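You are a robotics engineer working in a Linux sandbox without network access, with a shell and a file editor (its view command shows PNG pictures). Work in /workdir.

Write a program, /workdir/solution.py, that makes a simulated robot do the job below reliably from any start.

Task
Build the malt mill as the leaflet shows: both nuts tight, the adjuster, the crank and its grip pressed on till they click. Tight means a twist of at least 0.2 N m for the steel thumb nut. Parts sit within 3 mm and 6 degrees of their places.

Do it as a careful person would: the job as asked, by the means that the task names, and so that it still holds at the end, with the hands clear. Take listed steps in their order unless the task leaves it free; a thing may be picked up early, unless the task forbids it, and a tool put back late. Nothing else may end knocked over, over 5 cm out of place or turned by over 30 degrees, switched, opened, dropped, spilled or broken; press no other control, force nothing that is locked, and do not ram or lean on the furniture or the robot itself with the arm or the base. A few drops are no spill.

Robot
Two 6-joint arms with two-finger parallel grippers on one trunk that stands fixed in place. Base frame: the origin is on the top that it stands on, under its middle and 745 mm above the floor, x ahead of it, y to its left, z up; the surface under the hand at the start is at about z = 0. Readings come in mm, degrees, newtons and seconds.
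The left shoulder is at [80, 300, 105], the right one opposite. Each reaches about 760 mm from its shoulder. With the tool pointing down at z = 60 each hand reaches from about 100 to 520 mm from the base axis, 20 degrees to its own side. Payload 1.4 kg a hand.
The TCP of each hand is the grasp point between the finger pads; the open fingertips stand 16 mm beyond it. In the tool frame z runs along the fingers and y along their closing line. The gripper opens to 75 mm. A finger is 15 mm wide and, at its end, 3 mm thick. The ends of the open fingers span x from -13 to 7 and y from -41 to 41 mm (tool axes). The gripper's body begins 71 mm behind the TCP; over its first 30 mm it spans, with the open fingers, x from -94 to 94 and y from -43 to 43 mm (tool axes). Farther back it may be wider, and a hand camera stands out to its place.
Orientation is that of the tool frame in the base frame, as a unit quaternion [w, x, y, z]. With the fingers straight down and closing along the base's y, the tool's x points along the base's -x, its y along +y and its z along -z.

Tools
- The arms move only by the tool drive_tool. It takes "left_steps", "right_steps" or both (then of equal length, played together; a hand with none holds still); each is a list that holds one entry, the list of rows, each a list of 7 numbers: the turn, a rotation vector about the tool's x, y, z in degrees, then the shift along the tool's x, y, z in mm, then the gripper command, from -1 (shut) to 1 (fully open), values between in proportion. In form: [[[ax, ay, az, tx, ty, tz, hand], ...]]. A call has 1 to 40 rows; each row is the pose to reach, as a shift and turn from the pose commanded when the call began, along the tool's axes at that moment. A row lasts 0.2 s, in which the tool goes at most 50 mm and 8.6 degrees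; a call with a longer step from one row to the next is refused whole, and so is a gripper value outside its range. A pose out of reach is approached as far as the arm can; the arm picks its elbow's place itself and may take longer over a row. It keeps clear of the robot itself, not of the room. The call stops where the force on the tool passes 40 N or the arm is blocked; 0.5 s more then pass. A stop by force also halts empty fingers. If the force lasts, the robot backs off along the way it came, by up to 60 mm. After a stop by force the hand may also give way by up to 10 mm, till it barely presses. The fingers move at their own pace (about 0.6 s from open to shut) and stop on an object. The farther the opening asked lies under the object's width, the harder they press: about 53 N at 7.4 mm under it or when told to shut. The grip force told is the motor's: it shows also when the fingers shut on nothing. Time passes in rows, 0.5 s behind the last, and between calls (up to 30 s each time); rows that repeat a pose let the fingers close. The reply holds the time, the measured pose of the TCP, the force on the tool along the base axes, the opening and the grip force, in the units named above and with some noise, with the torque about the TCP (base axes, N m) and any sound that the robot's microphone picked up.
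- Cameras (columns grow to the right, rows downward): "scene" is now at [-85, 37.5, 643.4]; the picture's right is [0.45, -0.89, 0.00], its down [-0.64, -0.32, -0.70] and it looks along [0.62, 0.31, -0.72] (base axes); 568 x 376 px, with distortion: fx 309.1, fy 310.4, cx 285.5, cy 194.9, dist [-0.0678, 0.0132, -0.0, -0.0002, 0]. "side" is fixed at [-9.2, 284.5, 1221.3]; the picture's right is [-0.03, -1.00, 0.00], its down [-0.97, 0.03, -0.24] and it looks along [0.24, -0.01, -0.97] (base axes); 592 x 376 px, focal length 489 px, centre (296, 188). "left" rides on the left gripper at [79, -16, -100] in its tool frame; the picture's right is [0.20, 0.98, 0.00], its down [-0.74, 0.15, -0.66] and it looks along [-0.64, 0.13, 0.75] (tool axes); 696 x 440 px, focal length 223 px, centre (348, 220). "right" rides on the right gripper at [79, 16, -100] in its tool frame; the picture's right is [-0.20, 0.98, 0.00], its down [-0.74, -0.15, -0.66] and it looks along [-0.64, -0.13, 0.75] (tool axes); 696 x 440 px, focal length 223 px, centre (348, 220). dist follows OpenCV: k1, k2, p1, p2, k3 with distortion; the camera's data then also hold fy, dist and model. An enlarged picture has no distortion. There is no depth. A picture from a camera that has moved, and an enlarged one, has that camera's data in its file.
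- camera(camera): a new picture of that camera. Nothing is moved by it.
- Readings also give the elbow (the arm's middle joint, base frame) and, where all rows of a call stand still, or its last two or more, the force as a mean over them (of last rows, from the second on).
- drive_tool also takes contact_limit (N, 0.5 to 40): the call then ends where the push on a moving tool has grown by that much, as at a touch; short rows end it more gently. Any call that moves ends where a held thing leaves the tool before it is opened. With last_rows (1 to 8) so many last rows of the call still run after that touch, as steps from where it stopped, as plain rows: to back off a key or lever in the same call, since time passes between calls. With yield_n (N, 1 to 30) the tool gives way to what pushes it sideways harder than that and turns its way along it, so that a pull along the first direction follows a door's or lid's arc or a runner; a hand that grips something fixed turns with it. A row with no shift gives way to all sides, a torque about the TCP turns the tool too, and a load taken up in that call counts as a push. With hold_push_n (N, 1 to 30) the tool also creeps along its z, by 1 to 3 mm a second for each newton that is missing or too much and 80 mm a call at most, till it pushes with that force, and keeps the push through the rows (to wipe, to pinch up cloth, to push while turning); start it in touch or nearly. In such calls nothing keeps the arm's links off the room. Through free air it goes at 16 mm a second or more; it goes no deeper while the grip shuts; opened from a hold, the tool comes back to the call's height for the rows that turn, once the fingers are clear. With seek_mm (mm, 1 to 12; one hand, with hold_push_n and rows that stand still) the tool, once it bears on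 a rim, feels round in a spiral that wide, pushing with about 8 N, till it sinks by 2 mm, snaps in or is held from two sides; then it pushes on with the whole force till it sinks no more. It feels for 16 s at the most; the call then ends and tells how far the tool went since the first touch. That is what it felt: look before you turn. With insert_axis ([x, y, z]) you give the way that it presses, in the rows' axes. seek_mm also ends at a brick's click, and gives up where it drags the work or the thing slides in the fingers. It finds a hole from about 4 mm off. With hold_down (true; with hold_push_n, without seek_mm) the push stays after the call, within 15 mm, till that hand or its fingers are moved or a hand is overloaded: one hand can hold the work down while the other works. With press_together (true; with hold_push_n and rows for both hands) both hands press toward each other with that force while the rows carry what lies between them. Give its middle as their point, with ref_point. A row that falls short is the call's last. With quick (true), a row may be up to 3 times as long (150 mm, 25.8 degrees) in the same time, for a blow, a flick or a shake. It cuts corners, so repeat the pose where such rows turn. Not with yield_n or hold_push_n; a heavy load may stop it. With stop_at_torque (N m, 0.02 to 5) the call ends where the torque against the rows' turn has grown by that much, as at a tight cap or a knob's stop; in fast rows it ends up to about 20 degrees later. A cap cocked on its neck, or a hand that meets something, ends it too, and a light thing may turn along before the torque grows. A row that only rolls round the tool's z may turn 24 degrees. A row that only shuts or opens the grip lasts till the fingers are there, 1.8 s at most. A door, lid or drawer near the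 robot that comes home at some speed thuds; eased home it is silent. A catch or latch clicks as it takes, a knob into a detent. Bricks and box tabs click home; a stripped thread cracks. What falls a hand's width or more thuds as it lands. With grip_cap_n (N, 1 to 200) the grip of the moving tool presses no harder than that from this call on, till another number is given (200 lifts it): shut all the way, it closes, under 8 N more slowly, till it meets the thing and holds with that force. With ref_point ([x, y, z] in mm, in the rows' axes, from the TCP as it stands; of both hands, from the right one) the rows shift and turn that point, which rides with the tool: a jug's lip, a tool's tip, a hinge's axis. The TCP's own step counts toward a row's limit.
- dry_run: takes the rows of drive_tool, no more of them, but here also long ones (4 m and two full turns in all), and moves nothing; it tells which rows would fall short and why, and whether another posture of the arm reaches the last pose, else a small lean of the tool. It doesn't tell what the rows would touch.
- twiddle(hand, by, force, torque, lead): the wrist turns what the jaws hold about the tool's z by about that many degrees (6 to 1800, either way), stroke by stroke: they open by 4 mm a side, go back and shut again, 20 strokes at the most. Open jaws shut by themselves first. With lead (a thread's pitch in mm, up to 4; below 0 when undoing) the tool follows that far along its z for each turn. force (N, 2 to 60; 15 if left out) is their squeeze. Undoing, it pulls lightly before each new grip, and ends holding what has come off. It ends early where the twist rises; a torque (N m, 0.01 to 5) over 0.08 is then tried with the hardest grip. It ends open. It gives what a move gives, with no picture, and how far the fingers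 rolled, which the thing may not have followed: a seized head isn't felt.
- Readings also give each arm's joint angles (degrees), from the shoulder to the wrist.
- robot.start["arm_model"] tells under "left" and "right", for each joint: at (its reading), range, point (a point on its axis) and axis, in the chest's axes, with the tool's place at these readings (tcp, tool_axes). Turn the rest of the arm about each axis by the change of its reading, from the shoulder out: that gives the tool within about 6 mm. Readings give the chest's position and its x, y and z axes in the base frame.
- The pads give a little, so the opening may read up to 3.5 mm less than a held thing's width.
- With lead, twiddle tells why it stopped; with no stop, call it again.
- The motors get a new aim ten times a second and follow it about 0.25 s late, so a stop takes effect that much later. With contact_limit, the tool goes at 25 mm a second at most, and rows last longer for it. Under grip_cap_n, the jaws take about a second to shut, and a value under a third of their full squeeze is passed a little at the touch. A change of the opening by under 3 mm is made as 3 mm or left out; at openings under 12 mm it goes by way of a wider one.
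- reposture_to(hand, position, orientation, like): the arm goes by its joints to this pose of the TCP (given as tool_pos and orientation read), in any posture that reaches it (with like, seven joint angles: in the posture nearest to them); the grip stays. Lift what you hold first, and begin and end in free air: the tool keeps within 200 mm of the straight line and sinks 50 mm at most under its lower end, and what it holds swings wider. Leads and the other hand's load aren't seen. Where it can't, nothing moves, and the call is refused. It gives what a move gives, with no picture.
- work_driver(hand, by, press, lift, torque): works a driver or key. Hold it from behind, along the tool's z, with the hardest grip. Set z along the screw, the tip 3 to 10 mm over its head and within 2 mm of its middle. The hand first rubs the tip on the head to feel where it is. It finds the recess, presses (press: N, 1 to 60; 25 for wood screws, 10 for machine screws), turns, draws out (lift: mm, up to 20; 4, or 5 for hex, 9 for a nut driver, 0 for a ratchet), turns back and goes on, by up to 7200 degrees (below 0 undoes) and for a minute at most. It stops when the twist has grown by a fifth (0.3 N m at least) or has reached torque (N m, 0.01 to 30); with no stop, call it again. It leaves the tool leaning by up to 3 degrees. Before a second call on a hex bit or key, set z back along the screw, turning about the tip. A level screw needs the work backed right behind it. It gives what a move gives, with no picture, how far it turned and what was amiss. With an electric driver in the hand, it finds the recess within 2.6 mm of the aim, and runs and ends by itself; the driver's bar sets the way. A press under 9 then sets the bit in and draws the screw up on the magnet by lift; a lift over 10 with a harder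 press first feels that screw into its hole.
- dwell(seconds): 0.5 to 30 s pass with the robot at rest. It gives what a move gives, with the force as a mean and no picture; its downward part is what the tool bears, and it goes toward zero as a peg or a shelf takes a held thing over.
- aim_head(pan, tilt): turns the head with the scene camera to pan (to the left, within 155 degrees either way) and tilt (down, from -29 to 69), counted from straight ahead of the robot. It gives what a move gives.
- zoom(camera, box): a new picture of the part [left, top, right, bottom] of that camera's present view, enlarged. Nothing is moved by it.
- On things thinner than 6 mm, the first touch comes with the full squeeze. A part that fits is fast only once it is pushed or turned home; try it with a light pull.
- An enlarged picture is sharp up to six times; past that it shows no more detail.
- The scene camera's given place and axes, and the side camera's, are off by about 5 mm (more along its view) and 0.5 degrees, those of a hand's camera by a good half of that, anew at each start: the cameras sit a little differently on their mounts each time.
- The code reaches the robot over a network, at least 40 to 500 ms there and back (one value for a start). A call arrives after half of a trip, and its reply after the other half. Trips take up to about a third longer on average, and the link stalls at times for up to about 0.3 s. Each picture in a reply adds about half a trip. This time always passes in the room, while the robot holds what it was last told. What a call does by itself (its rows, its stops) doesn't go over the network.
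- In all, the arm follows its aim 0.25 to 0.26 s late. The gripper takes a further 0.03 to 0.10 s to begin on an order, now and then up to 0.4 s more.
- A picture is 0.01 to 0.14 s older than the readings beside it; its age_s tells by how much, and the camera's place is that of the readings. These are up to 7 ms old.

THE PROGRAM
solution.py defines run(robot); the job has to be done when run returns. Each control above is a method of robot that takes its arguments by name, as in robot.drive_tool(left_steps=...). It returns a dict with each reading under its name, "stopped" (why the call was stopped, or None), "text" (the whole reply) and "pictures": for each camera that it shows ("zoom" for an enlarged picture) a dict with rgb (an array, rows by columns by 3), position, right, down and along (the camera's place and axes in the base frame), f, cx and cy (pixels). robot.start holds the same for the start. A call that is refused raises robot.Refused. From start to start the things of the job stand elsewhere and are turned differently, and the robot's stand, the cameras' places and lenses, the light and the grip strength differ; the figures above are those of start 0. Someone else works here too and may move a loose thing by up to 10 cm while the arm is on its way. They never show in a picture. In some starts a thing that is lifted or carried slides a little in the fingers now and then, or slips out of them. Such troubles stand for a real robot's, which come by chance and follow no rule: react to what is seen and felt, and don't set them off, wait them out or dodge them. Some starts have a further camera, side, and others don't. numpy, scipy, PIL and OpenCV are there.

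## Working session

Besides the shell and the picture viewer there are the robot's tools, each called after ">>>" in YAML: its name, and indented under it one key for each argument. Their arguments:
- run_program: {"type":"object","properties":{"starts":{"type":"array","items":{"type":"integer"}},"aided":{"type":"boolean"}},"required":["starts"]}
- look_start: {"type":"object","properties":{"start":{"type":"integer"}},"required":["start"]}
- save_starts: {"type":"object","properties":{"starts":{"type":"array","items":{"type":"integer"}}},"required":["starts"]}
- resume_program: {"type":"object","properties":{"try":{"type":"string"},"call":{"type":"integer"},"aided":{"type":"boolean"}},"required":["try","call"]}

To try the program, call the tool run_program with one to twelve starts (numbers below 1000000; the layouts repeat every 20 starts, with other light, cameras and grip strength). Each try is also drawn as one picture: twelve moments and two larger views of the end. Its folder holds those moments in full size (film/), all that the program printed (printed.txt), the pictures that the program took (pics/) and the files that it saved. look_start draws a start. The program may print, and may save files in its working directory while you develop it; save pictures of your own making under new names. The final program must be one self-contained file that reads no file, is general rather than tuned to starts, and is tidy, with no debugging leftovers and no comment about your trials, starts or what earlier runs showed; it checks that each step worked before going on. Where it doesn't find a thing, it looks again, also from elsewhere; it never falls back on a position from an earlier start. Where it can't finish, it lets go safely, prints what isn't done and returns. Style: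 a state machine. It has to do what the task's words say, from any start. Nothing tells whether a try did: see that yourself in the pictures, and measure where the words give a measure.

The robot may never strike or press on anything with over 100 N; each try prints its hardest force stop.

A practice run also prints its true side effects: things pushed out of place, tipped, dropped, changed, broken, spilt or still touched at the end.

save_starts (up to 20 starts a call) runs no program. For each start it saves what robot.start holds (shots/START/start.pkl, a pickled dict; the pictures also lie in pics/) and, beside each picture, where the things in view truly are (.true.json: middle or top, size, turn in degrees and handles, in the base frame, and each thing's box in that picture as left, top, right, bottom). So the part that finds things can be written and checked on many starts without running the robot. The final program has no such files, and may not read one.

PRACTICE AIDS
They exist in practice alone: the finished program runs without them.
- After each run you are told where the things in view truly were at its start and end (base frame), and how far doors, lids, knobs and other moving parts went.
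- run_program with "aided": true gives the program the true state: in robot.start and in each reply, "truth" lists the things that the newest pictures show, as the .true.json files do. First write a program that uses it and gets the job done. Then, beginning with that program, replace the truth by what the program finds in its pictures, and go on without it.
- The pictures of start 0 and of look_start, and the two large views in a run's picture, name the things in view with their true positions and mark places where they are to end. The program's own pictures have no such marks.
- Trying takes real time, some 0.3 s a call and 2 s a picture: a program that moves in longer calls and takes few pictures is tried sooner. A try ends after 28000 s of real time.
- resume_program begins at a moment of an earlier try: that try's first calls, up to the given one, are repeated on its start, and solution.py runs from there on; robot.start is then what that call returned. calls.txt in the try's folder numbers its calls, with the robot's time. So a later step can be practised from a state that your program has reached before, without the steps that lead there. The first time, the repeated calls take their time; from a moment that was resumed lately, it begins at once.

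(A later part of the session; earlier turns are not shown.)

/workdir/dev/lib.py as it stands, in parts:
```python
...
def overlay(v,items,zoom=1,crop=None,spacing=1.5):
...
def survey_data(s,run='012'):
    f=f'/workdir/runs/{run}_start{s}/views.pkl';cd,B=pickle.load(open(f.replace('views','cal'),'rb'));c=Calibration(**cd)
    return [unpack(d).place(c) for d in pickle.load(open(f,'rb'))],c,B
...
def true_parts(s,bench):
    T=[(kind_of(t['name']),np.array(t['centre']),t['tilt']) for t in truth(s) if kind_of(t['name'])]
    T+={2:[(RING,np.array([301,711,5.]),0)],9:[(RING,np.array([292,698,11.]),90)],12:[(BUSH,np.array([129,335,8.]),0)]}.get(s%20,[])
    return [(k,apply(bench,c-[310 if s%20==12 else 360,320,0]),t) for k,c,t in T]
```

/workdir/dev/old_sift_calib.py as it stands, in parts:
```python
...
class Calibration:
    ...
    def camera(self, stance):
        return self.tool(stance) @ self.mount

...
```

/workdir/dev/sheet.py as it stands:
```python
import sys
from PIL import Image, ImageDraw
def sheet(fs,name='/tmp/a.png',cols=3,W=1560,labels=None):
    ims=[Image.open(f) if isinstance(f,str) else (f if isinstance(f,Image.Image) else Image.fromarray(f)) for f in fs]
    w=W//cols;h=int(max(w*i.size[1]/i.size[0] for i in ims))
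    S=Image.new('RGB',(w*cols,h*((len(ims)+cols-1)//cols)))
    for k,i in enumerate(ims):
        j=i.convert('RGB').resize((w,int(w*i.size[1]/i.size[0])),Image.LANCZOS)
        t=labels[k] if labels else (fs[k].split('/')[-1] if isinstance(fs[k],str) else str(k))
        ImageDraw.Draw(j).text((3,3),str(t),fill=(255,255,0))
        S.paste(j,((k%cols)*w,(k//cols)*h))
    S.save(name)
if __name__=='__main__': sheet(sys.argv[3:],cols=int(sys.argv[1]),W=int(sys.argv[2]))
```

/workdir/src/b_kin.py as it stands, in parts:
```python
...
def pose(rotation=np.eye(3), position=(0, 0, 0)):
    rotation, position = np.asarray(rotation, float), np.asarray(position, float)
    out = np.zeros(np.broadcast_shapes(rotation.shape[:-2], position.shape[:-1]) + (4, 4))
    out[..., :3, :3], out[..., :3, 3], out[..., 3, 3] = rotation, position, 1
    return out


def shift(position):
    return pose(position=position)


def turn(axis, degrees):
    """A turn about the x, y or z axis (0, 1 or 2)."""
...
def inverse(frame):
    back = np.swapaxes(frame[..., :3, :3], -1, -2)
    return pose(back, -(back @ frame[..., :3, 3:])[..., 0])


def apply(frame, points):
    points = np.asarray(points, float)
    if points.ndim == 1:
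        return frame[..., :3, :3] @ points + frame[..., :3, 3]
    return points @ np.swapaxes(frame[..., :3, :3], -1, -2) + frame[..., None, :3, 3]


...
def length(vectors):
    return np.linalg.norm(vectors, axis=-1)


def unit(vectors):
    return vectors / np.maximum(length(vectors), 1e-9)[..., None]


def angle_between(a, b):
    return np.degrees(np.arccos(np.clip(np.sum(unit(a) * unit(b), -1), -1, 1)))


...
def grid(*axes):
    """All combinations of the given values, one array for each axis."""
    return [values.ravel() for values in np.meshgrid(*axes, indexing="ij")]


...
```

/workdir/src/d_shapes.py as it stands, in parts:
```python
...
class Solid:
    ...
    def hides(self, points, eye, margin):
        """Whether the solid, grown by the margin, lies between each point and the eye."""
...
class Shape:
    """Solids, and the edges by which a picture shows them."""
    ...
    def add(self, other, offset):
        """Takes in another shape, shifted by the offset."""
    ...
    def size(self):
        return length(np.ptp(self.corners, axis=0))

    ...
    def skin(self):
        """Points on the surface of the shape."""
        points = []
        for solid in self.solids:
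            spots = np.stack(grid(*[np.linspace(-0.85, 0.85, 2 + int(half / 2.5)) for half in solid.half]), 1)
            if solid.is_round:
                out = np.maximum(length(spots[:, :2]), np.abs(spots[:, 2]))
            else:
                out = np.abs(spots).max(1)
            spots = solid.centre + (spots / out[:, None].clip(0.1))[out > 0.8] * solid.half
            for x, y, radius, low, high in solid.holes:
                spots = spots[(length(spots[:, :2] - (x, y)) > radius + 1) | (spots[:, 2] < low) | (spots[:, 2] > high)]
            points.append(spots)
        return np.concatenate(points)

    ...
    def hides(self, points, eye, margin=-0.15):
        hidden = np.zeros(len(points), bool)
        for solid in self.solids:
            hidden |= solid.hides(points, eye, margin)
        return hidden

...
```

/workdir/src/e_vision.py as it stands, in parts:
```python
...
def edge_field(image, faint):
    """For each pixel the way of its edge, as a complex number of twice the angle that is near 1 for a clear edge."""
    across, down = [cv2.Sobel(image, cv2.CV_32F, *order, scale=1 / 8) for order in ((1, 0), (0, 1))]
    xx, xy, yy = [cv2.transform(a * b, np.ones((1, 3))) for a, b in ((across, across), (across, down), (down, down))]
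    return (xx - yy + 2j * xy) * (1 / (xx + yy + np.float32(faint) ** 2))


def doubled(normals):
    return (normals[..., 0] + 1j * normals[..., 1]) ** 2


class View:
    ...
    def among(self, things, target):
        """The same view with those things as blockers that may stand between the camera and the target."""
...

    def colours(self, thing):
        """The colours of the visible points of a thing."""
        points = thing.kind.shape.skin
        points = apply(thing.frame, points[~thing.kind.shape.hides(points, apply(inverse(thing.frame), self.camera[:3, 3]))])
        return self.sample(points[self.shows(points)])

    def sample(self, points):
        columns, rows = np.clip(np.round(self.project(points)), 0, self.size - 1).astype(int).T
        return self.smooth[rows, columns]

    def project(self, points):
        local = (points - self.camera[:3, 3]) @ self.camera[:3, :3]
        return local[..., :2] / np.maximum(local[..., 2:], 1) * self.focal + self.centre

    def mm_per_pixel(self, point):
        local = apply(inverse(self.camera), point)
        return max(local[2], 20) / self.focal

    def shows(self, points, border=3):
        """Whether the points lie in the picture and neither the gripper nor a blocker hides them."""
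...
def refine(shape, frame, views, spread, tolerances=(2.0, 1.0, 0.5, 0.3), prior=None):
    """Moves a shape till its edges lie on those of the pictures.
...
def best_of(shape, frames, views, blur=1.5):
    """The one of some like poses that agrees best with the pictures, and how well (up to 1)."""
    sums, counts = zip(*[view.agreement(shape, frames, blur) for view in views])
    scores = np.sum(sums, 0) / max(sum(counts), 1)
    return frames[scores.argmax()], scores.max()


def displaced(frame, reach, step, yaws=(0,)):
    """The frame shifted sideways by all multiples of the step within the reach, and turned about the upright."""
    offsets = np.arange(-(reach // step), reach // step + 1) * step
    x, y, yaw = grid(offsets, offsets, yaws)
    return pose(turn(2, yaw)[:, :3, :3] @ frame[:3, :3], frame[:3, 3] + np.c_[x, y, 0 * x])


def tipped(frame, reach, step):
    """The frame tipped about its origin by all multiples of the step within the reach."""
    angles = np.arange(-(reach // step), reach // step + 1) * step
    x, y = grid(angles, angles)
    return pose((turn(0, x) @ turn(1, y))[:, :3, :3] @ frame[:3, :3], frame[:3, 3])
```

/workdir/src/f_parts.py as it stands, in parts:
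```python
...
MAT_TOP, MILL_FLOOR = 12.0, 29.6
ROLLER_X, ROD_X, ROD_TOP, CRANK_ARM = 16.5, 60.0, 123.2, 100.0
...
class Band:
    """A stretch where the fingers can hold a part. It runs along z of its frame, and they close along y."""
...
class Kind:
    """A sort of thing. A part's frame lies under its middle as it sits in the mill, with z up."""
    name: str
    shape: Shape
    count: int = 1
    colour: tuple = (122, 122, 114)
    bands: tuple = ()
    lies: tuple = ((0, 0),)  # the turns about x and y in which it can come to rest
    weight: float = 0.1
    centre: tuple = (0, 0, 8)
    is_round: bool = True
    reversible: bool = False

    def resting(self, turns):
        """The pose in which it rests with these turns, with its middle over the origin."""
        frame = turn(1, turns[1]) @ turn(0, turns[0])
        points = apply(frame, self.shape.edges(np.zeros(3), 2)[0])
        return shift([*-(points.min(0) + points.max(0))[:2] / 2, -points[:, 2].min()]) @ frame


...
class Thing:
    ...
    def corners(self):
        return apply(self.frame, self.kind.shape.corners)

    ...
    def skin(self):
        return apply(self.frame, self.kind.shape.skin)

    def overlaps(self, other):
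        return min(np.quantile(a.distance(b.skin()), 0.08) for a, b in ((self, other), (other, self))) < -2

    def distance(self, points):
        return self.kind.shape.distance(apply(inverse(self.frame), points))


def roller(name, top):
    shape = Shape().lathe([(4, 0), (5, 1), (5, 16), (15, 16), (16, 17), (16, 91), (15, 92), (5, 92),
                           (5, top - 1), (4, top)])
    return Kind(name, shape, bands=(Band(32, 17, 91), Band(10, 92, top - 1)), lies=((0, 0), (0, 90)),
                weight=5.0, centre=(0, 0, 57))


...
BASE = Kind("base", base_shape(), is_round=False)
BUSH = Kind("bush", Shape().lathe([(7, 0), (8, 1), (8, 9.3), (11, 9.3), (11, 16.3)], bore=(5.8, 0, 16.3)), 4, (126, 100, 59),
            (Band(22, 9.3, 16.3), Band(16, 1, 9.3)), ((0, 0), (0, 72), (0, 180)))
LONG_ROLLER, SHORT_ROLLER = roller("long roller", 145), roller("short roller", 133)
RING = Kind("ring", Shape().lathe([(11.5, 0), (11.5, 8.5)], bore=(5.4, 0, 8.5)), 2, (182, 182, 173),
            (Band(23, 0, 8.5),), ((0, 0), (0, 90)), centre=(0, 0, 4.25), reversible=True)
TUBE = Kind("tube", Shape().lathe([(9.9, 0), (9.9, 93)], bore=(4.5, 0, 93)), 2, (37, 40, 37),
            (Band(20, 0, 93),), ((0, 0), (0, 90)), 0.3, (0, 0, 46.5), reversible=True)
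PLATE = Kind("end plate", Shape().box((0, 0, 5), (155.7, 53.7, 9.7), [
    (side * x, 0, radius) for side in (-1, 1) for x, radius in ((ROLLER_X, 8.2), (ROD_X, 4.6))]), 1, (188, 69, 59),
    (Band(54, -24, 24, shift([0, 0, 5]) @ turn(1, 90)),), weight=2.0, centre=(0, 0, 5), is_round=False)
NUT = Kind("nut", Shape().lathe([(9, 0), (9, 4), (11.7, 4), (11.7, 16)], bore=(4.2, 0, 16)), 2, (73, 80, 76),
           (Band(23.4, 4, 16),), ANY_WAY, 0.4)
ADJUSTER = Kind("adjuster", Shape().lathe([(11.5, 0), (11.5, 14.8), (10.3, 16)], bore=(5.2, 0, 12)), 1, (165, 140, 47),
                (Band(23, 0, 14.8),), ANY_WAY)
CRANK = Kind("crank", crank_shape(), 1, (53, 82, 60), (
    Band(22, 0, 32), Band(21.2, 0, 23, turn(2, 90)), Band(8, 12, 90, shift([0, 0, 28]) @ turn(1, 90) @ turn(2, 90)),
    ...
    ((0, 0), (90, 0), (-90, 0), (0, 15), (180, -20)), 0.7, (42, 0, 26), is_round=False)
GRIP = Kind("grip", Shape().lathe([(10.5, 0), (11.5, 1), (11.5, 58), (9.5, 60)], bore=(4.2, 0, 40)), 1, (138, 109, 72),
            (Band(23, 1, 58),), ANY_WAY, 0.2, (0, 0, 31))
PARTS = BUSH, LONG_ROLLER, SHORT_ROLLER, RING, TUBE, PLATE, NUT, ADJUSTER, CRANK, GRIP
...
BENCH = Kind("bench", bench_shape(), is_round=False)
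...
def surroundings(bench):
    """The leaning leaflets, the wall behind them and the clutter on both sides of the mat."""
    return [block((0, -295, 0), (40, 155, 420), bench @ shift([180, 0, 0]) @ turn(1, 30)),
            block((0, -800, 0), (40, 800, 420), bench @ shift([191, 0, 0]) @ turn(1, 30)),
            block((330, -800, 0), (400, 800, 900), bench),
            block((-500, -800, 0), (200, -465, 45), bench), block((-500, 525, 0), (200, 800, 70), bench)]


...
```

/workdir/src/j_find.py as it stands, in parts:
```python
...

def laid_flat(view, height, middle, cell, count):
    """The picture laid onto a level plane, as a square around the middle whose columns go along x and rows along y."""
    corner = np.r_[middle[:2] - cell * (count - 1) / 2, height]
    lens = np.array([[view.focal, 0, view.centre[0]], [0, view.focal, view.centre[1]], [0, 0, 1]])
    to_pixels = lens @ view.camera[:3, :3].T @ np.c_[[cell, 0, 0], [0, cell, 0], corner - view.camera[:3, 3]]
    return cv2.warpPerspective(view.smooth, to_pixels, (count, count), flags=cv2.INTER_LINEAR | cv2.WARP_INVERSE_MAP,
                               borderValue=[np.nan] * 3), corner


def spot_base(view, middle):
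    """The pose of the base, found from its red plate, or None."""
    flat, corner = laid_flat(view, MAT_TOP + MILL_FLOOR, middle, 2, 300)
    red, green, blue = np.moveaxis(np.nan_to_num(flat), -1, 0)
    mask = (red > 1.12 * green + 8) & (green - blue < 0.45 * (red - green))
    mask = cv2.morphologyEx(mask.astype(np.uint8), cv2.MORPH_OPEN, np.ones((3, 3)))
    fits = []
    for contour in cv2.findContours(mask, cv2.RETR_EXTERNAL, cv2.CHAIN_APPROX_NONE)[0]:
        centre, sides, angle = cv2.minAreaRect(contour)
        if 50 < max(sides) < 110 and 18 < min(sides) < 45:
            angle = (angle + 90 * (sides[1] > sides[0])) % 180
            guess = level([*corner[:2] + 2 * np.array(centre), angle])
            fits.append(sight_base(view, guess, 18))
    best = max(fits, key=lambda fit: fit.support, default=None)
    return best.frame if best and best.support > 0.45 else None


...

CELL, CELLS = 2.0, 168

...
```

View /tmp/a.png

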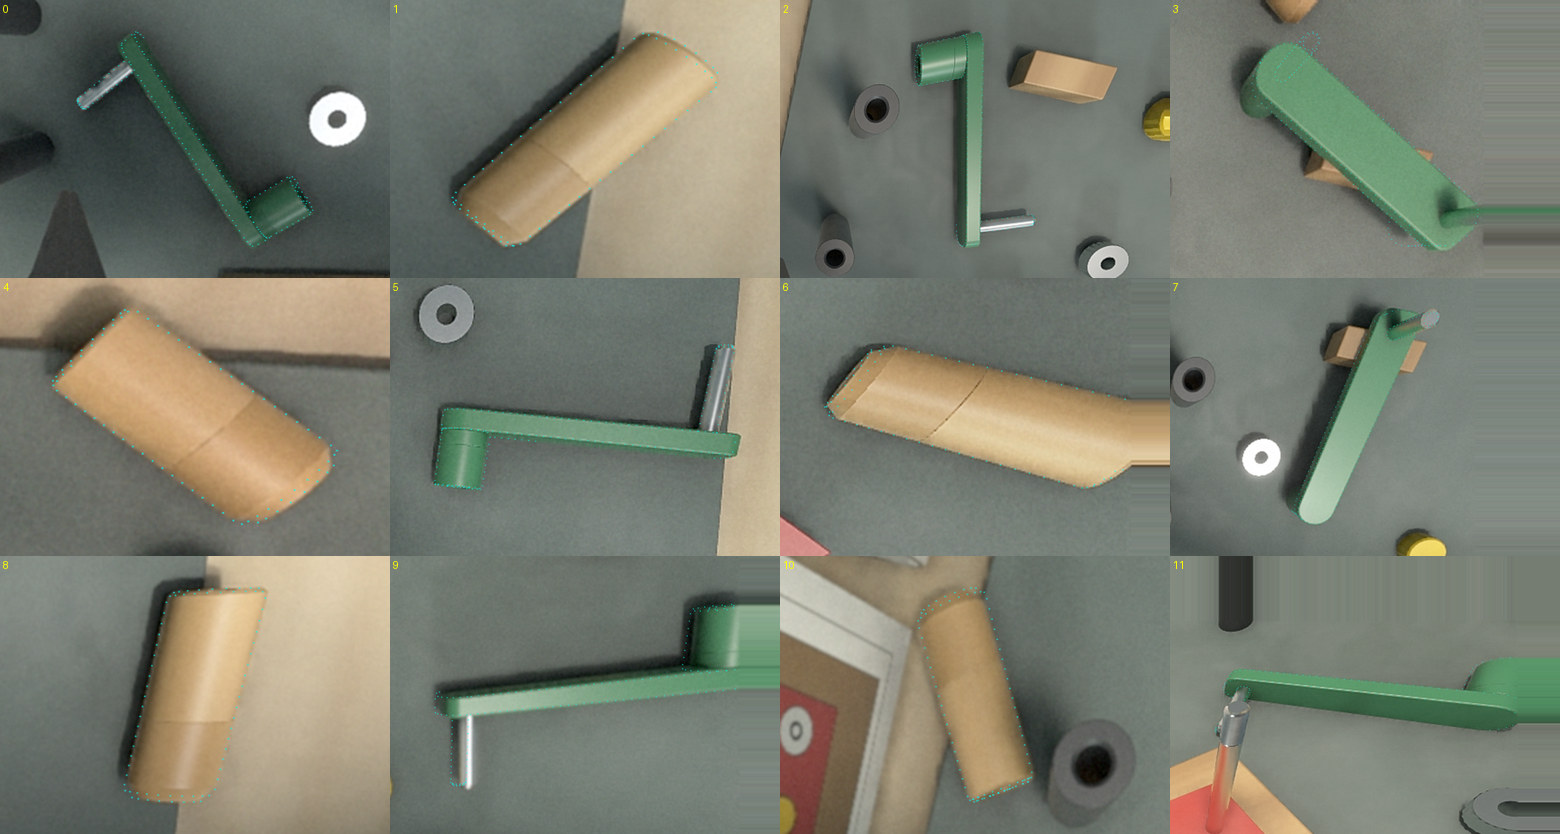

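```bash
cd /workdir && python - <<'E'
p='/workdir/src/f_parts.py';s=open(p).read()
s=s.replace('''    colour: tuple = (122, 122, 114)
''','''    colours: tuple = ()  # each with the z from which on it holds
''')
s=s.replace('def roller(name, top):','def roller(name, top, tip):')
s=s.replace('''    return Kind(name, shape, bands=(Band(32, 17, 91), Band(10, 92, top - 1)), lies=((0, 0), (0, 90)),
                weight=5.0, centre=(0, 0, 57))''','''    return Kind(name, shape, 1, ((0, (122, 122, 114)), (top - 10, tip)), (Band(32, 17, 91), Band(10, 92, top - 1)),
                ((0, 0), (0, 90)), 5.0, (0, 0, 57))''')
s=s.replace('roller("long roller", 145), roller("short roller", 133)','roller("long roller", 145, (80, 120, 86)), roller("short roller", 133, (170, 155, 58))')
import re
for c in ['(126, 100, 59)','(182, 182, 173)','(37, 40, 37)','(188, 69, 59)','(73, 80, 76)','(165, 140, 47)','(138, 109, 72)']: s=s.replace(c,'((0, %s),)'%c)
s=s.replace('(53, 82, 60)','((0, (53, 82, 60)), (36, (120, 126, 122)))')
s=s.replace("(11.5, 1), (11.5, 58), (9.5, 60)]","(11.5, 1), (11.5, 40), (11.5, 57), (9.5, 60)]").replace("Band(23, 1, 58)","Band(23, 1, 57)")
open(p,'w').write(s)

p='/workdir/src/e_vision.py';s=open(p).read()
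a=s.index('    def colours(self, thing):');b=s.index('    def project(self, points):')
s=s[:a]+'''    def colours(self, thing):
        """The z in its own frame and the colour of each visible point of a thing."""
        shape = thing.kind.shape
        points = shape.skin[~shape.hides(shape.skin, apply(inverse(thing.frame), self.camera[:3, 3]))]
        points = points[self.shows(apply(thing.frame, points))]
        columns, rows = np.round(self.project(apply(thing.frame, points))).astype(int).T
        return points[:, 2], self.smooth[rows, columns]

    def table_points(self, step):
        """Where the lines of sight of every so many pixels meet the table."""
        rows, columns = grid(*[np.arange(step / 2, size, step) for size in self.size[::-1]])
        ways = np.c_[(np.c_[columns, rows] - self.centre) / self.focal, np.ones(len(rows))] @ self.camera[:3, :3].T
        return self.camera[:3, 3] - ways * self.camera[2, 3] / np.minimum(ways[:, 2:], -0.05)

'''+s[b:]
open(p,'w').write(s)

p='/workdir/src/j_find.py';s=open(p).read()
s=s.replace('''def laid_flat(view, height, middle, cell, count):
    """The picture laid onto a level plane, as a square around the middle whose columns go along x and rows along y."""
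    corner = np.r_[middle[:2] - cell * (count - 1) / 2, height]
''','''def laid_flat(view, image, corner, cell, counts):
    """A view's image laid onto the level plane of the corner, with its columns along x and its rows along y."""
''').replace('''    return cv2.warpPerspective(view.smooth, to_pixels, (count, count), flags=cv2.INTER_LINEAR | cv2.WARP_INVERSE_MAP,
                               borderValue=[np.nan] * 3), corner''','''    return cv2.warpPerspective(image, to_pixels, tuple(map(int, counts)), borderValue=[np.nan] * 3,
                               flags=cv2.INTER_LINEAR | cv2.WARP_INVERSE_MAP)''')
s=s.replace('''    flat, corner = laid_flat(view, MAT_TOP + MILL_FLOOR, middle, 2, 300)
    red, green, blue = np.moveaxis(np.nan_to_num(flat), -1, 0)''','''    corner = np.r_[middle[:2] - 300, MAT_TOP + MILL_FLOOR]
    red, green, blue = np.moveaxis(np.nan_to_num(laid_flat(view, view.smooth, corner, 2, (300, 300))), -1, 0)''')
s=s[:s.index("CELL, CELLS = ")]+'''CELL = 2.0


@dataclass
class Find:
    thing: Thing
    score: float  # above 0.5 for a true part, and seldom else


class Sweep:
    """The edges that several views show together on level planes over an area, apart from those of some things."""

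    def __init__(self, views, low, high, ignored):
        self.views, self.low, self.spectra = views, np.array(low[:2]), {}
        self.counts = np.array([fft.next_fast_len(int(span / CELL)) for span in np.subtract(high, low)[:2]])
        self.images = []
        for view in views:
            masked = copy.copy(view)
            masked.blockers = ignored
            shown = masked.shows(view.table_points(4), 0).reshape(-1, len(np.arange(2, view.size[0], 4)))
            shown = cv2.resize(shown.astype(np.float32), tuple(map(int, view.size))) > 0.9
            self.images.append(np.where(shown[..., None], view.smooth, np.nan))

    def spectrum(self, height):
        if height not in self.spectra:
            edges, weights = np.zeros(self.counts[::-1], np.complex64), np.full(self.counts[::-1], 0.01)
            for view, image in zip(self.views, self.images):
                nadir, above = (view.camera[:2, 3] - self.low) / CELL, (view.camera[2, 3] - height) / CELL
                first, last = [np.clip(nadir + side * above, 0, self.counts).astype(int) for side in (-1, 1)]
                if np.all(last - first > 4):
                    flat = laid_flat(view, image, np.r_[self.low + (first - 0.25) * CELL, height], CELL / 2,
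                                     2 * (last - first))
                    seen = edge_field(cv2.resize(flat, None, fx=0.5, fy=0.5), 2 + view.grain)
                    window = np.s_[first[1]:last[1], first[0]:last[0]]
                    rows, columns = np.ogrid[window]
                    slant = ((columns - nadir[0]) ** 2 + (rows - nadir[1]) ** 2) / above ** 2
                    weight = np.isfinite(seen) / (1 + slant) ** 6
                    edges[window] += np.nan_to_num(seen) * weight
                    weights[window] += weight
            self.spectra[height] = fft.fft2((edges / weights).astype(np.complex64))
        return self.spectra[height]

    def hunches(self, kind):
        """The poses in which the part, as seen from above, fits the edges best."""
        found, floors = [], np.array([0, MAT_TOP, 2 * MAT_TOP + 2])
        for turns in kind.lies:
            points, ways, height = from_above(kind, turns)
            spectra = np.array([self.spectrum(4 * round((floor + height) / 4)) for floor in floors])
            best, best_yaw = np.zeros((2, *spectra.shape), np.float32)
            for yaw in [0] if kind.is_round and turns[1] % 180 == 0 else np.arange(0, 360, 650 / kind.shape.size):
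                rotation, template = turn(2, yaw)[:2, :2], np.zeros(spectra.shape[1:], np.complex64)
                columns, rows = np.round(points @ rotation.T / CELL).astype(int).T
                np.add.at(template, (rows, columns), -doubled(ways @ rotation.T) / (len(points) + 15))
                scores = fft.ifft2(spectra * fft.fft2(template).conj()).real
                best_yaw[scores > best] = yaw
                np.maximum(best, scores, out=best)
            for peak in map(tuple, np.argwhere((best == ndimage.maximum_filter(best, (5, 9, 9))) & (best > 0.2))):
                place = shift([*self.low + CELL * np.array(peak[:0:-1]), floors[peak[0]]]) @ turn(2, best_yaw[peak])
                found.append(Find(Thing(kind, place @ kind.resting(turns)), best[peak]))
        return [find.thing for find in sorted(found, key=lambda find: -find.score)]


def from_above(kind, turns):
    """The edges that show a resting part from above, as points and directions, and their usual height."""
    frame = kind.resting(turns)
    eye = apply(inverse(frame), 320 * UP)
    points, ways = kind.shape.edges(eye, 1.5)
    clear = ~kind.shape.hides(points, eye, -0.05)
    points, ways = apply(frame, points[clear]), ways[clear] @ frame[:3, :3].T
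    height = np.median(points[:, 2])
    plain = (np.abs(points[:, 2] - height) < 20) & (np.abs(ways[:, 2]) < 0.8)
    return points[plain, :2], unit(ways[plain, :2]), height


def views_of(thing, views, others, count=4):
    """The views that show most of the thing, and largest."""
    points = thing.skin()[::5]
    worth = np.array([view.shows(points).mean() ** 3 / view.mm_per_pixel(thing.middle()) for view in views])
    best = np.argsort(-worth)[:count]
    return [views[index].among(others, thing) for index in best if worth[index] > 0.2 * worth.max()]


def off_colour(thing, views):
    """How unlike its kind the thing is coloured in the views; up to 2 is usual."""
    starts, colours = zip(*thing.kind.colours)
    samples, misses = [view.colours(thing) for view in views], []
    for index, colour in enumerate(colours):
        patches = [seen[np.digitize(heights, starts[1:]) == index] for heights, seen in samples]
        medians = [np.median(seen, 0) for seen in patches if len(seen) > 3]
        if medians:
            red, green, blue = np.log(np.add(medians, 4) / np.add(colour, 4)).T
            misses.append(length(np.median([(red - green) / 0.08, (blue - green) / 0.11, green / 0.35], 1)))
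    return misses[0] + 0.5 * max(misses[-1] - 2.5, 0) * (len(misses) > 1) if misses else 9.0


def home_in(thing, views, tolerances=(2.0, 1.2, 0.8, 0.5)):
    """Fits a resting part that lies within some mm and degrees of its guessed pose."""
    kind, middle = thing.kind, thing.kind.shape.corners.mean(0)
    shape, frame = Shape().add(kind.shape, -middle), thing.frame @ shift(middle)
    frame = best_of(shape, np.concatenate([displaced(shift(height * UP) @ frame, 4, 2, (-3, 0, 3))
                                           for height in (-6, -3, 0, 3, 6)]), views, 2)[0]
    if shape.size > 50 or abs(frame[2, 2]) < 0.9:
        frame = best_of(shape, tipped(frame, 16, 2), views, 2)[0]
    fit = refine(shape, frame, views, [5, 5, 5, 3, 3, 3], tolerances)
    thing = Thing(kind, fit.frame @ shift(-middle))
    edges = fit.support + 0.5 * best_of(shape, fit.frame[None], views, 1)[1]
    return Find(thing, edges - 0.15 * max(off_colour(thing, views) - 1.5, 0))


def twins(thing):
    """The thing end for end, about its main body, if that makes a difference."""
    kind, band = thing.kind, thing.kind.bands[0]
    if kind.reversible or kind is PLATE:
        return []
    middle = (0, 0, (band.low + band.high) / 2) if kind.is_round else (CRANK_ARM / 2, 0, 28)
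    return [Thing(kind, thing.frame @ shift(middle) @ turn(axis, 180) @ shift(np.negative(middle)))
            for axis in ((0,) if kind.is_round else (0, 1, 2))]


def finds_of(kind, count, sweep, known):
    """Follows up the best hunches for a kind, but none that is explained already."""
    finds, taken = [], [thing for thing in known if thing.kind in PARTS]
    for thing in sweep.hunches(kind)[:40 + 10 * count]:
        views = views_of(thing, sweep.views, known)
        if views and all(other.distance(thing.middle()) > 0 for other in taken) and off_colour(thing, views) < 4.5:
            finds.append(home_in(thing, views))
            if finds[-1].score > 0.35:
                finds += [home_in(twin, views) for twin in twins(finds[-1].thing) if twin.skin()[:, 2].min() > -8]
            taken += [find.thing for find in finds[-4:] if find.score > 0.75 and find.thing not in taken]
            if len(finds) >= 14 + 4 * count:
                break
    return finds


def find_parts(wanted, sweep, known):
    """The parts of the wanted kinds (a list, with repeats) that the sweep shows, apart from the known things."""
    finds, parts = [], []
    for kind in dict.fromkeys(wanted):
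        finds += finds_of(kind, wanted.count(kind), sweep, known)
    for find in sorted(finds, key=lambda find: -find.score):
        thing = find.thing
        if (find.score > 0.42 and sum(part.thing.kind is thing.kind for part in parts) < wanted.count(thing.kind)
                and not any(map(thing.overlaps, known + [part.thing for part in parts]))):
            parts.append(find)
    find_parts.all = finds
    return parts
'''
open(p,'w').write(s)
E
cd dev && cat > t13.py <<'E'
from lib import *
for s in map(int,sys.argv[1:]):
    V,c,B=survey_data(s);bench=B@turn(2,-90)@shift([45,0,-41.6]);base=Thing(BASE,B);T=true_parts(s,bench);t0=time.time()
    sur=surroundings(bench);others=[base,Thing(BENCH,bench)]+sur
    P=find_parts([k for k in PARTS for _ in range(k.count)],Sweep(V,bench[:3,3]-[330,490,0],bench[:3,3]+[250,530,0],[base]+sur),others);o=[]
    for f in P:
        p=f.thing;d,t=min((length(p.middle()-c),t) for k,c,t in T if k is p.kind);tl=angle_between(p.frame[:3,2],UP)
        o.append('%s %.2f'%(p.kind.name[:5],f.score)+(' BAD(%.0f %.0f/%.0f %s)'%(d,tl,t,p.middle().round()) if d>4.5 or (abs(tl-t)>12 and not(p.kind.reversible and abs(tl+t-180)<12)) else ''))
    false=[(round(float(f.score),2),f.thing.kind.name) for f in find_parts.all if min(length(f.thing.middle()-c) for k,c,t in T)>25]
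    print(s,len(P),'%.0fs'%(time.time()-t0),', '.join(o),'| false',sorted(false)[::-1][:3],len(find_parts.all),flush=True)
E
export OMP_NUM_THREADS=1; python t13.py 0 22 3 45 66 > /tmp/o1 & python t13.py 8 29 12 57 38; wait; cat /tmp/o1
```

```text
8 15 26s ring 1.13, bush 1.12, end p 1.12, ring 1.12, nut 1.06 BAD(1 12/0 [245.  82.  20.]), bush 1.01, tube 0.99, adjus 0.98, nut 0.98, bush 0.96, tube 0.91, long  0.69, crank 0.62 BAD(12 86/90 [339.  95.  22.]), bush 0.58 BAD(10 175/0 [200. 727.  17.]), short 0.47 BAD(134 90/90 [451. 582.  44.]) | false [(0.86, 'ring'), (0.72, 'nut'), (0.68, 'ring')] 170
29 16 28s end p 1.14, tube 1.12, ring 1.06, nut 1.03, tube 1.02, bush 1.00, adjus 0.98, bush 0.96, nut 0.96, bush 0.92, grip 0.90, short 0.67, ring 0.62 BAD(1 9/90 [283. 698.  11.]), crank 0.61 BAD(12 83/90 [368. 146.  23.]), bush 0.53 BAD(11 171/0 [421. 498.  31.]), long  0.44 BAD(158 90/90 [477. 638.  28.]) | false [(0.73, 'tube'), (0.58, 'tube'), (0.51, 'ring')] 157
12 16 26s ring 1.21, tube 1.10, bush 1.09, tube 1.09, ring 1.07, end p 1.07, bush 1.03, nut 1.02, bush 1.01, bush 0.92, nut 0.90, crank 0.87, adjus 0.86, grip 0.81, long  0.77, short 0.76 | false [(0.62, 'end plate'), (0.59, 'ring'), (0.57, 'ring')] 160
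57 16 26s ring 1.23, ring 1.15, bush 1.05 BAD(3 12/0 [365. 666.  21.]), tube 1.04, tube 1.01, end p 1.00, bush 1.00, bush 0.97, adjus 0.94, nut 0.91, nut 0.88, grip 0.73, short 0.71, crank 0.70, long  0.67, bush 0.60 BAD(12 173/0 [364. 666.  31.]) | false [(0.87, 'nut'), (0.67, 'ring'), (0.61, 'long roller')] 161
38 16 26s ring 1.35, ring 1.29, bush 1.15, bush 1.13, bush 0.98, nut 0.97, end p 0.94, tube 0.91 BAD(13 3/0 [482.  71.  50.]), bush 0.90, nut 0.89, tube 0.88, adjus 0.76, long  0.70, crank 0.64, short 0.61 BAD(177 89/90 [515. 442.  27.]), grip 0.50 BAD(6 91/90 [491. -98.  17.]) | false [(0.89, 'nut'), (0.69, 'nut'), (0.61, 'short roller')] 162
0 15 26s bush 1.10, ring 1.02, ring 1.02, tube 1.00, bush 0.96, adjus 0.94, nut 0.91, nut 0.90, bush 0.90, end p 0.89, bush 0.78, long  0.73, grip 0.65, short 0.64, crank 0.62 | false [(1.12, 'ring'), (0.74, 'bush'), (0.6, 'bush')] 168
22 16 25s bush 1.09, nut 1.03, ring 1.01, bush 0.98, ring 0.97, end p 0.96, adjus 0.92, bush 0.91, long  0.85 BAD(78 0/90 [423. 708.  71.]), crank 0.84, bush 0.82, tube 0.82, short 0.80, tube 0.75, grip 0.74, nut 0.62 BAD(4 177/0 [283. 136.  23.]) | false [(0.65, 'tube'), (0.62, 'ring'), (0.61, 'ring')] 157
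3 16 26s ring 1.17, end p 1.15, ring 1.11, bush 1.06, tube 1.03, nut 1.01, tube 0.99, nut 0.95, bush 0.95, bush 0.93, bush 0.89 BAD(1 13/0 [238. 514.  19.]), grip 0.88, adjus 0.84, crank 0.70 BAD(11 179/0 [373.  32.  34.]), long  0.61, short 0.55 | false [(0.91, 'ring'), (0.7, 'ring'), (0.63, 'end plate')] 163
45 16 28s ring 1.29, end p 1.23, bush 1.10, ring 1.10, bush 1.06, bush 1.06, bush 1.05, tube 0.94, nut 0.89, nut 0.88, tube 0.88, crank 0.82, adjus 0.80, grip 0.76, long  0.75, short 0.57 | false [(0.66, 'ring'), (0.6, 'end plate'), (0.54, 'ring')] 172
66 15 25s ring 1.24, bush 1.13, end p 1.11, bush 1.05, tube 1.04, bush 1.04, ring 1.02, tube 0.99, nut 0.98, adjus 0.91, nut 0.83, crank 0.78, long  0.73 BAD(295 0/90 [436. 705.  71.]), short 0.71, grip 0.67 | false [(0.97, 'ring'), (0.88, 'nut'), (0.67, 'ring')] 163
```

```bash
cd /workdir/dev && cat > t14.py <<'E'
from lib import *
ims=[];lab=[]
for s,kind in [(8,CRANK),(8,SHORT_ROLLER),(8,GRIP),(29,LONG_ROLLER),(38,SHORT_ROLLER),(38,GRIP),(0,TUBE),(22,LONG_ROLLER),(29,BUSH)]:
    V,c,B=survey_data(s);bench=B@turn(2,-90)@shift([45,0,-41.6]);base=Thing(BASE,B);T=true_parts(s,bench)
    sur=surroundings(bench);others=[base,Thing(BENCH,bench)]+sur;sw=Sweep(V,bench[:3,3]-[330,490,0],bench[:3,3]+[250,530,0],[base]+sur)
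    H=sw.hunches(kind)
    for k,p,t in T:
        if k is kind:
            r=[(i,h) for i,h in enumerate(H) if length(h.middle()-p)<20][:3]
            print(s,kind.name,p.round(),[(i,(h.middle()-p).round().tolist(),round(angle_between(h.frame[:3,2],UP))) for i,h in r])
            for i,h in r[:1]:
                vs=views_of(h,V,others);f=home_in(h,vs);print('     ',len(vs),'%.2f'%f.score,f.thing.middle()-p,'colour %.1f %.1f'%(off_colour(h,vs),off_colour(f.thing,vs)),[o.kind.name for o in others if f.thing.overlaps(o)],['%.2f'%home_in(w,vs).score for w in twins(f.thing)])
                if kind is not BUSH: ims.append(overlay(vs[0],[f.thing],3,1.3,2));lab.append(f'{s} {kind.name}')
sheet(ims,cols=4,labels=lab)
E
OMP_NUM_THREADS=1 python t14.py
```

```text
8 crank [334. 106.  22.] [(0, [-1.0, 1.0, 1.0], 90), (134, [-3.0, 1.0, 1.0], 90), (175, [11.0, -7.0, 1.0], 90)]
      4 0.54 [ 1.75  0.68 -1.37] colour 1.9 2.7 [] ['0.54', '0.62', '0.53']
8 short roller [539. 679.  15.] [(125, [-2.0, 0.0, 13.0], 90)]
      3 0.48 [-1.36 -1.89  9.76] colour 1.7 0.3 [] ['0.26']
8 grip [509.  60.  22.] [(20, [-1.0, 0.0, 1.0], 90), (272, [-19.0, -4.0, 1.0], 90)]
      4 0.28 [-0.58 -0.24  0.37] colour 2.5 2.6 [] ['0.24']
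29 long roller [501. 482.  27.] [(1, [0.0, 2.0, 15.0], 90), (64, [0.0, 20.0, 1.0], 90)]
      4 0.36 [2.28 1.54 7.4 ] colour 1.1 0.4 [] ['0.43']
38 short roller [513. 619.  27.] [(1, [2.0, 1.0, 1.0], 90)]
      2 0.47 [ 2.34  0.26 -0.67] colour 1.6 1.2 [] ['0.09']
38 grip [489. -98.  11.] []
0 tube [482. 150.  58.] [(95, [1.0, 1.0, 0.0], 0), (310, [9.0, -17.0, 0.0], 0)]
      4 0.99 [-0.33 -0.3  -0.19] colour 1.2 0.7 [] []
0 tube [482.  80.  58.] [(17, [0.0, -1.0, 0.0], 0)]
      3 1.00 [-0.34  0.06 -1.04] colour 0.7 0.9 [] []
22 long roller [447. 648.  27.] [(1, [0.0, 1.0, 1.0], 90), (101, [-20.0, -1.0, 1.0], 90)]
      3 0.74 [-0.39  0.86 -0.48] colour 0.5 0.7 [] ['0.49']
29 bush [330. 636.  19.] [(0, [-1.0, 0.0, 1.0], 180), (6, [-1.0, 0.0, 1.0], 0), (107, [1.0, 3.0, -9.0], 72)]
      3 0.50 [1.19 1.3  1.37] colour 2.0 1.8 [] ['0.77']
29 bush [261. 458.  19.] [(1, [1.0, 1.0, 1.0], 180), (10, [-1.0, 1.0, 1.0], 0), (190, [-1.0, 1.0, 3.0], 72)]
      4 0.50 [ 1.43 -1.52 -1.01] colour 1.6 0.5 [] ['0.65']
29 bush [409. 604.  19.] [(2, [0.0, 1.0, 1.0], 180), (4, [0.0, 1.0, 1.0], 0), (157, [-0.0, 1.0, 3.0], 72)]
      4 0.43 [-1.17  0.74  1.58] colour 1.9 1.3 [] ['0.92']
29 bush [421. 498.  19.] [(7, [0.0, 1.0, 1.0], 180), (8, [0.0, 1.0, 1.0], 0), (232, [0.0, 1.0, 3.0], 72)]
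      4 0.34 [-1.12  0.99  8.1 ] colour 2.8 2.3 [] ['0.96']
```

View /tmp/a.png

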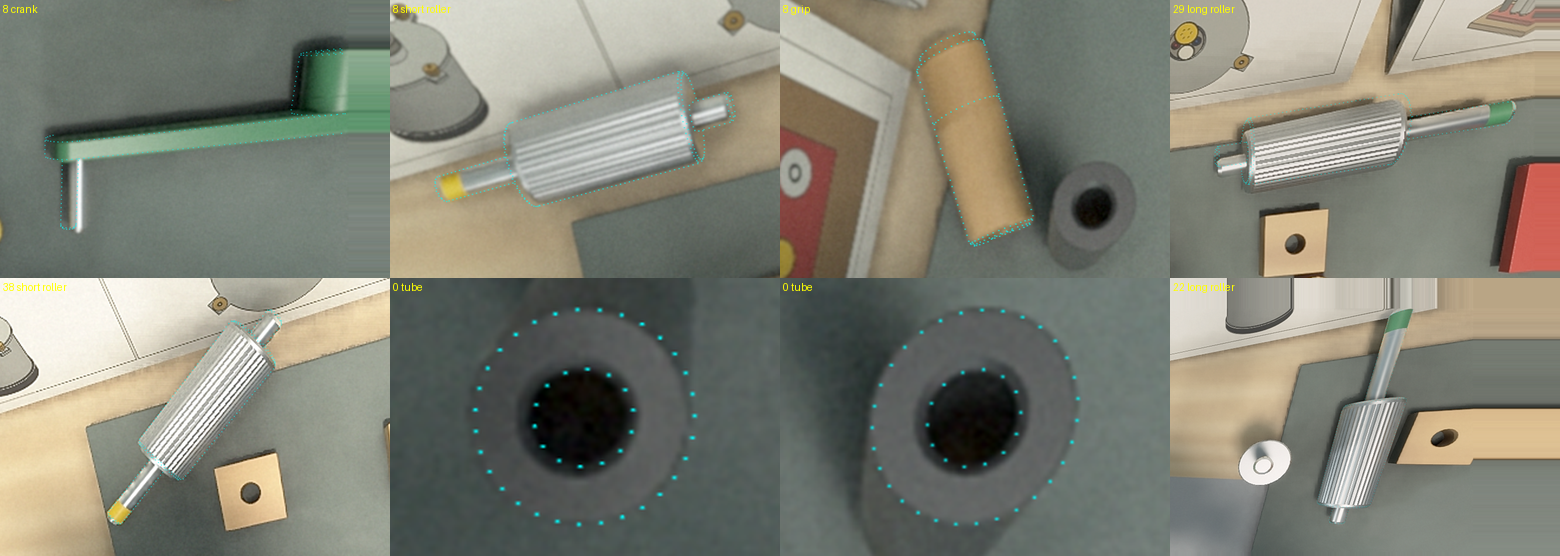

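```bash
cd /workdir && python - <<'E'
p='/workdir/src/d_shapes.py';s=open(p).read()
s=s.replace("np.linspace(-0.85, 0.85, 2 + int(half / 2.5))","np.linspace(-0.9, 0.9, 3 + int(half ** 0.7))")
open(p,'w').write(s)
p='/workdir/src/f_parts.py';s=open(p).read()
s=s.replace("bore=(4.5, 0, 93)","bore=(5.2, 0, 93)")
s=s.replace('''    def distance(self, points):
        return self.kind''','''    def is_near(self, other, reach):
        mine, others = self.corners(), other.corners()
        return np.all(mine.min(0) < others.max(0) + reach) and np.all(others.min(0) < mine.max(0) + reach)

    def gap(self, others):
        """How far the thing is from touching the table or any of the others; negative inside them."""
        skin = self.skin()
        return min([skin[:, 2].min()] + [other.distance(skin).min() for other in others if self.is_near(other, 20)])

    def dropped(self, others):
        """The thing lowered or raised till it rests on the table or on one of the others."""
        thing = replace(self, frame=shift(14 * UP) @ self.frame)
        for _ in range(4):
            thing.frame = shift(-np.clip(thing.gap(others), -4, 40) * UP) @ thing.frame
        return thing

    def distance(self, points):
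        return self.kind''')
s=s.replace("        return min(np.quantile(a.distance(b.skin()), 0.08) for a, b in ((self, other), (other, self))) < -2",
"        return self.is_near(other, 0) and any(np.quantile(a.distance(b.skin()), 0.1) < -1.5\n                                              for a, b in ((self, other), (other, self))) or (\n            other.kind in PARTS and length(self.middle() - other.middle()) < 12)")
open(p,'w').write(s)
p='/workdir/src/j_find.py';s=open(p).read()
a=s.index('def views_of(');b=s.index('def off_colour(')
s=s[:a]+'''def views_of(thing, views, others, count=4):
    """The views that show most of the thing, and largest."""
    middle, points = thing.middle(), thing.skin()[::7]
    views = [view for view in views if np.all(np.abs(view.project(middle) / view.size - 0.5) < 0.5)]
    worth = np.array([view.shows(points).mean() ** 4 / view.mm_per_pixel(middle) for view in views])
    best = np.argsort(-worth)[:count]
    return [views[index].among(others, thing) for index in best if worth[index] > 0.2 * worth.max()]


'''+s[b:]
a=s.index('def home_in(');b=s.index('def twins(')
s=s[:a]+'''def home_in(thing, views, supports, tolerances=(2.0, 1.2, 0.8, 0.5)):
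    """Fits a resting part that lies within some mm and degrees of its guessed pose."""
    kind, middle = thing.kind, thing.kind.shape.corners.mean(0)
    shape, frame = Shape().add(kind.shape, -middle), thing.frame @ shift(middle)
    lean = 5 if abs(frame[2, 2]) < 0.9 or not kind.is_round else 1
    frame = best_of(shape, np.concatenate([displaced(shift(height * UP) @ frame, 4.5, 1.5, (-3, 0, 3))
                                           for height in ((-4, -2, 0) if lean > 1 else (0,))]), views, 2)[0]
    if lean > 1:
        frame = best_of(shape, tipped(frame, 16, 2), views, 2)[0]
    fit = refine(shape, frame, views, [lean, lean, 5, 3, 3, 1.5], tolerances)
    thing = Thing(kind, fit.frame @ shift(-middle))
    edges = fit.support + 0.5 * best_of(shape, fit.frame[None], views, 1)[1]
    return Find(thing, edges - 0.15 * max(off_colour(thing, views) - 2, 0)
                - np.clip(0.04 * (abs(thing.gap(supports)) - 2), 0, 0.25))


'''+s[b:]
a=s.index('def finds_of(');b=s.index('def find_parts(')
s=s[:a]+'''def finds_of(kind, count, sweep, known):
    """Follows up the best hunches for a kind, but none that is explained already."""
    finds, taken, tries = [], [thing for thing in known if thing.kind in PARTS], 8 + 3 * count
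    for hunch in sweep.hunches(kind)[:200]:
        thing = hunch.dropped(known)
        if any(other.distance(thing.middle()) < 0 for other in taken) or abs(thing.middle() - hunch.middle())[2] > 18:
            continue
        views = views_of(thing, sweep.views, known)
        if views and off_colour(thing, views) < 4.5:
            found = [home_in(thing, views, known)]
            if found[0].score > 0.3:
                found += [home_in(twin.dropped(known), views, known) for twin in twins(found[0].thing)]
            finds.append(max(found, key=lambda find: find.score))
            taken += [finds[-1].thing] * (finds[-1].score > 0.85).item()
            if len(finds) >= tries or sum(find.score > 0.95 for find in finds) > count:
                break
    return finds


'''+s[b:]
open(p,'w').write(s)
E
cd dev; export OMP_NUM_THREADS=1; python t13.py 0 22 3 45 66 > /tmp/o1 & python t13.py 8 29 12 57 38; wait; cat /tmp/o1
```

```text
8 15 24s ring 1.13, bush 1.12, end p 1.12, ring 1.10, nut 1.07, bush 1.02, nut 0.98, adjus 0.98, bush 0.96, tube 0.95, crank 0.89, tube 0.87, long  0.70, short 0.52 BAD(134 90/90 [451. 582.  44.]), grip 0.50 | false [(0.57, 'tube'), (0.54, 'tube'), (0.52, 'short roller')] 97
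29 16 27s end p 1.17, tube 1.11, ring 1.06, nut 1.05, bush 1.00, adjus 0.99, bush 0.96, nut 0.95, tube 0.95, bush 0.93, bush 0.89, crank 0.87, grip 0.83, long  0.71, short 0.68, ring 0.56 BAD(3 0/90 [283. 698.  13.]) | false [(0.49, 'tube'), (0.46, 'bush'), (0.37, 'ring')] 101
12 16 25s tube 1.09, bush 1.09, ring 1.08, end p 1.07, tube 1.06, bush 1.03, nut 1.02, bush 1.00, bush 0.94, adjus 0.92, nut 0.89, crank 0.85, short 0.80, long  0.78, grip 0.77, ring 0.43 BAD(591 91/0 [14.  4. 13.]) | false [(0.55, 'tube'), (0.53, 'tube'), (0.53, 'ring')] 100
57 15 29s ring 1.24, ring 1.23, bush 1.10, tube 1.03, tube 1.02, end p 1.00, bush 0.99, bush 0.96, adjus 0.93, nut 0.91, nut 0.88, short 0.74, grip 0.73, crank 0.70, long  0.59 BAD(247 91/83 [450. 655.  26.]) | false [(0.59, 'long roller'), (0.59, 'long roller'), (0.55, 'ring')] 101
38 16 28s ring 1.34, ring 1.29, bush 1.15, bush 1.13, tube 1.10, tube 1.01, bush 0.97, end p 0.94, nut 0.94, bush 0.91, nut 0.89, crank 0.78, adjus 0.76, long  0.69, grip 0.43 BAD(892 0/90 [171. 735.  32.]), short 0.43 BAD(6 89/90 [516. 619.  22.]) | false [(0.43, 'grip'), (0.38, 'bush'), (0.36, 'ring')] 104
0 15 25s bush 1.09, ring 1.09, ring 1.02, bush 0.95, adjus 0.95, bush 0.92, end p 0.91, nut 0.91, nut 0.91, bush 0.90, long  0.73, short 0.72, grip 0.64, tube 0.46 BAD(462 90/0 [538. 606.  14.]), crank 0.43 BAD(216 90/90 [314. -48.  23.]) | false [(0.46, 'tube'), (0.45, 'short roller'), (0.44, 'ring')] 110
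22 16 26s bush 1.09, nut 1.04, bush 0.98, crank 0.93, bush 0.93, ring 0.92, adjus 0.92, end p 0.86, long  0.86 BAD(78 0/90 [423. 708.  71.]), bush 0.82, tube 0.79, ring 0.75, nut 0.64, grip 0.59 BAD(31 3/90 [139.  -7.  31.]), tube 0.53 BAD(173 1/0 [296.  23.  58.]), short 0.50 BAD(72 89/0 [440. 649.  27.]) | false [(0.59, 'grip'), (0.53, 'tube'), (0.44, 'ring')] 102
3 16 26s ring 1.17, end p 1.11, ring 1.11, bush 1.07, nut 1.01, tube 1.00, tube 0.95, nut 0.95, bush 0.95, bush 0.94, crank 0.90, bush 0.88, adjus 0.86, grip 0.83, long  0.64, short 0.53 | false [(0.68, 'ring'), (0.6, 'bush'), (0.48, 'tube')] 102
45 15 26s ring 1.29, end p 1.23, bush 1.10, ring 1.10, bush 1.06, bush 1.06, bush 1.05, tube 0.91, nut 0.89, nut 0.88, adjus 0.87, tube 0.84, crank 0.84, grip 0.76, long  0.75 | false [(0.61, 'tube'), (0.6, 'tube'), (0.58, 'tube')] 111
66 14 26s ring 1.24, bush 1.13, end p 1.10, bush 1.06, tube 1.05, bush 1.04, ring 1.02, nut 0.98, tube 0.98, adjus 0.91, nut 0.84, crank 0.82, short 0.81, grip 0.67 | false [(0.6, 'tube'), (0.35, 'tube'), (0.32, 'long roller')] 101
```

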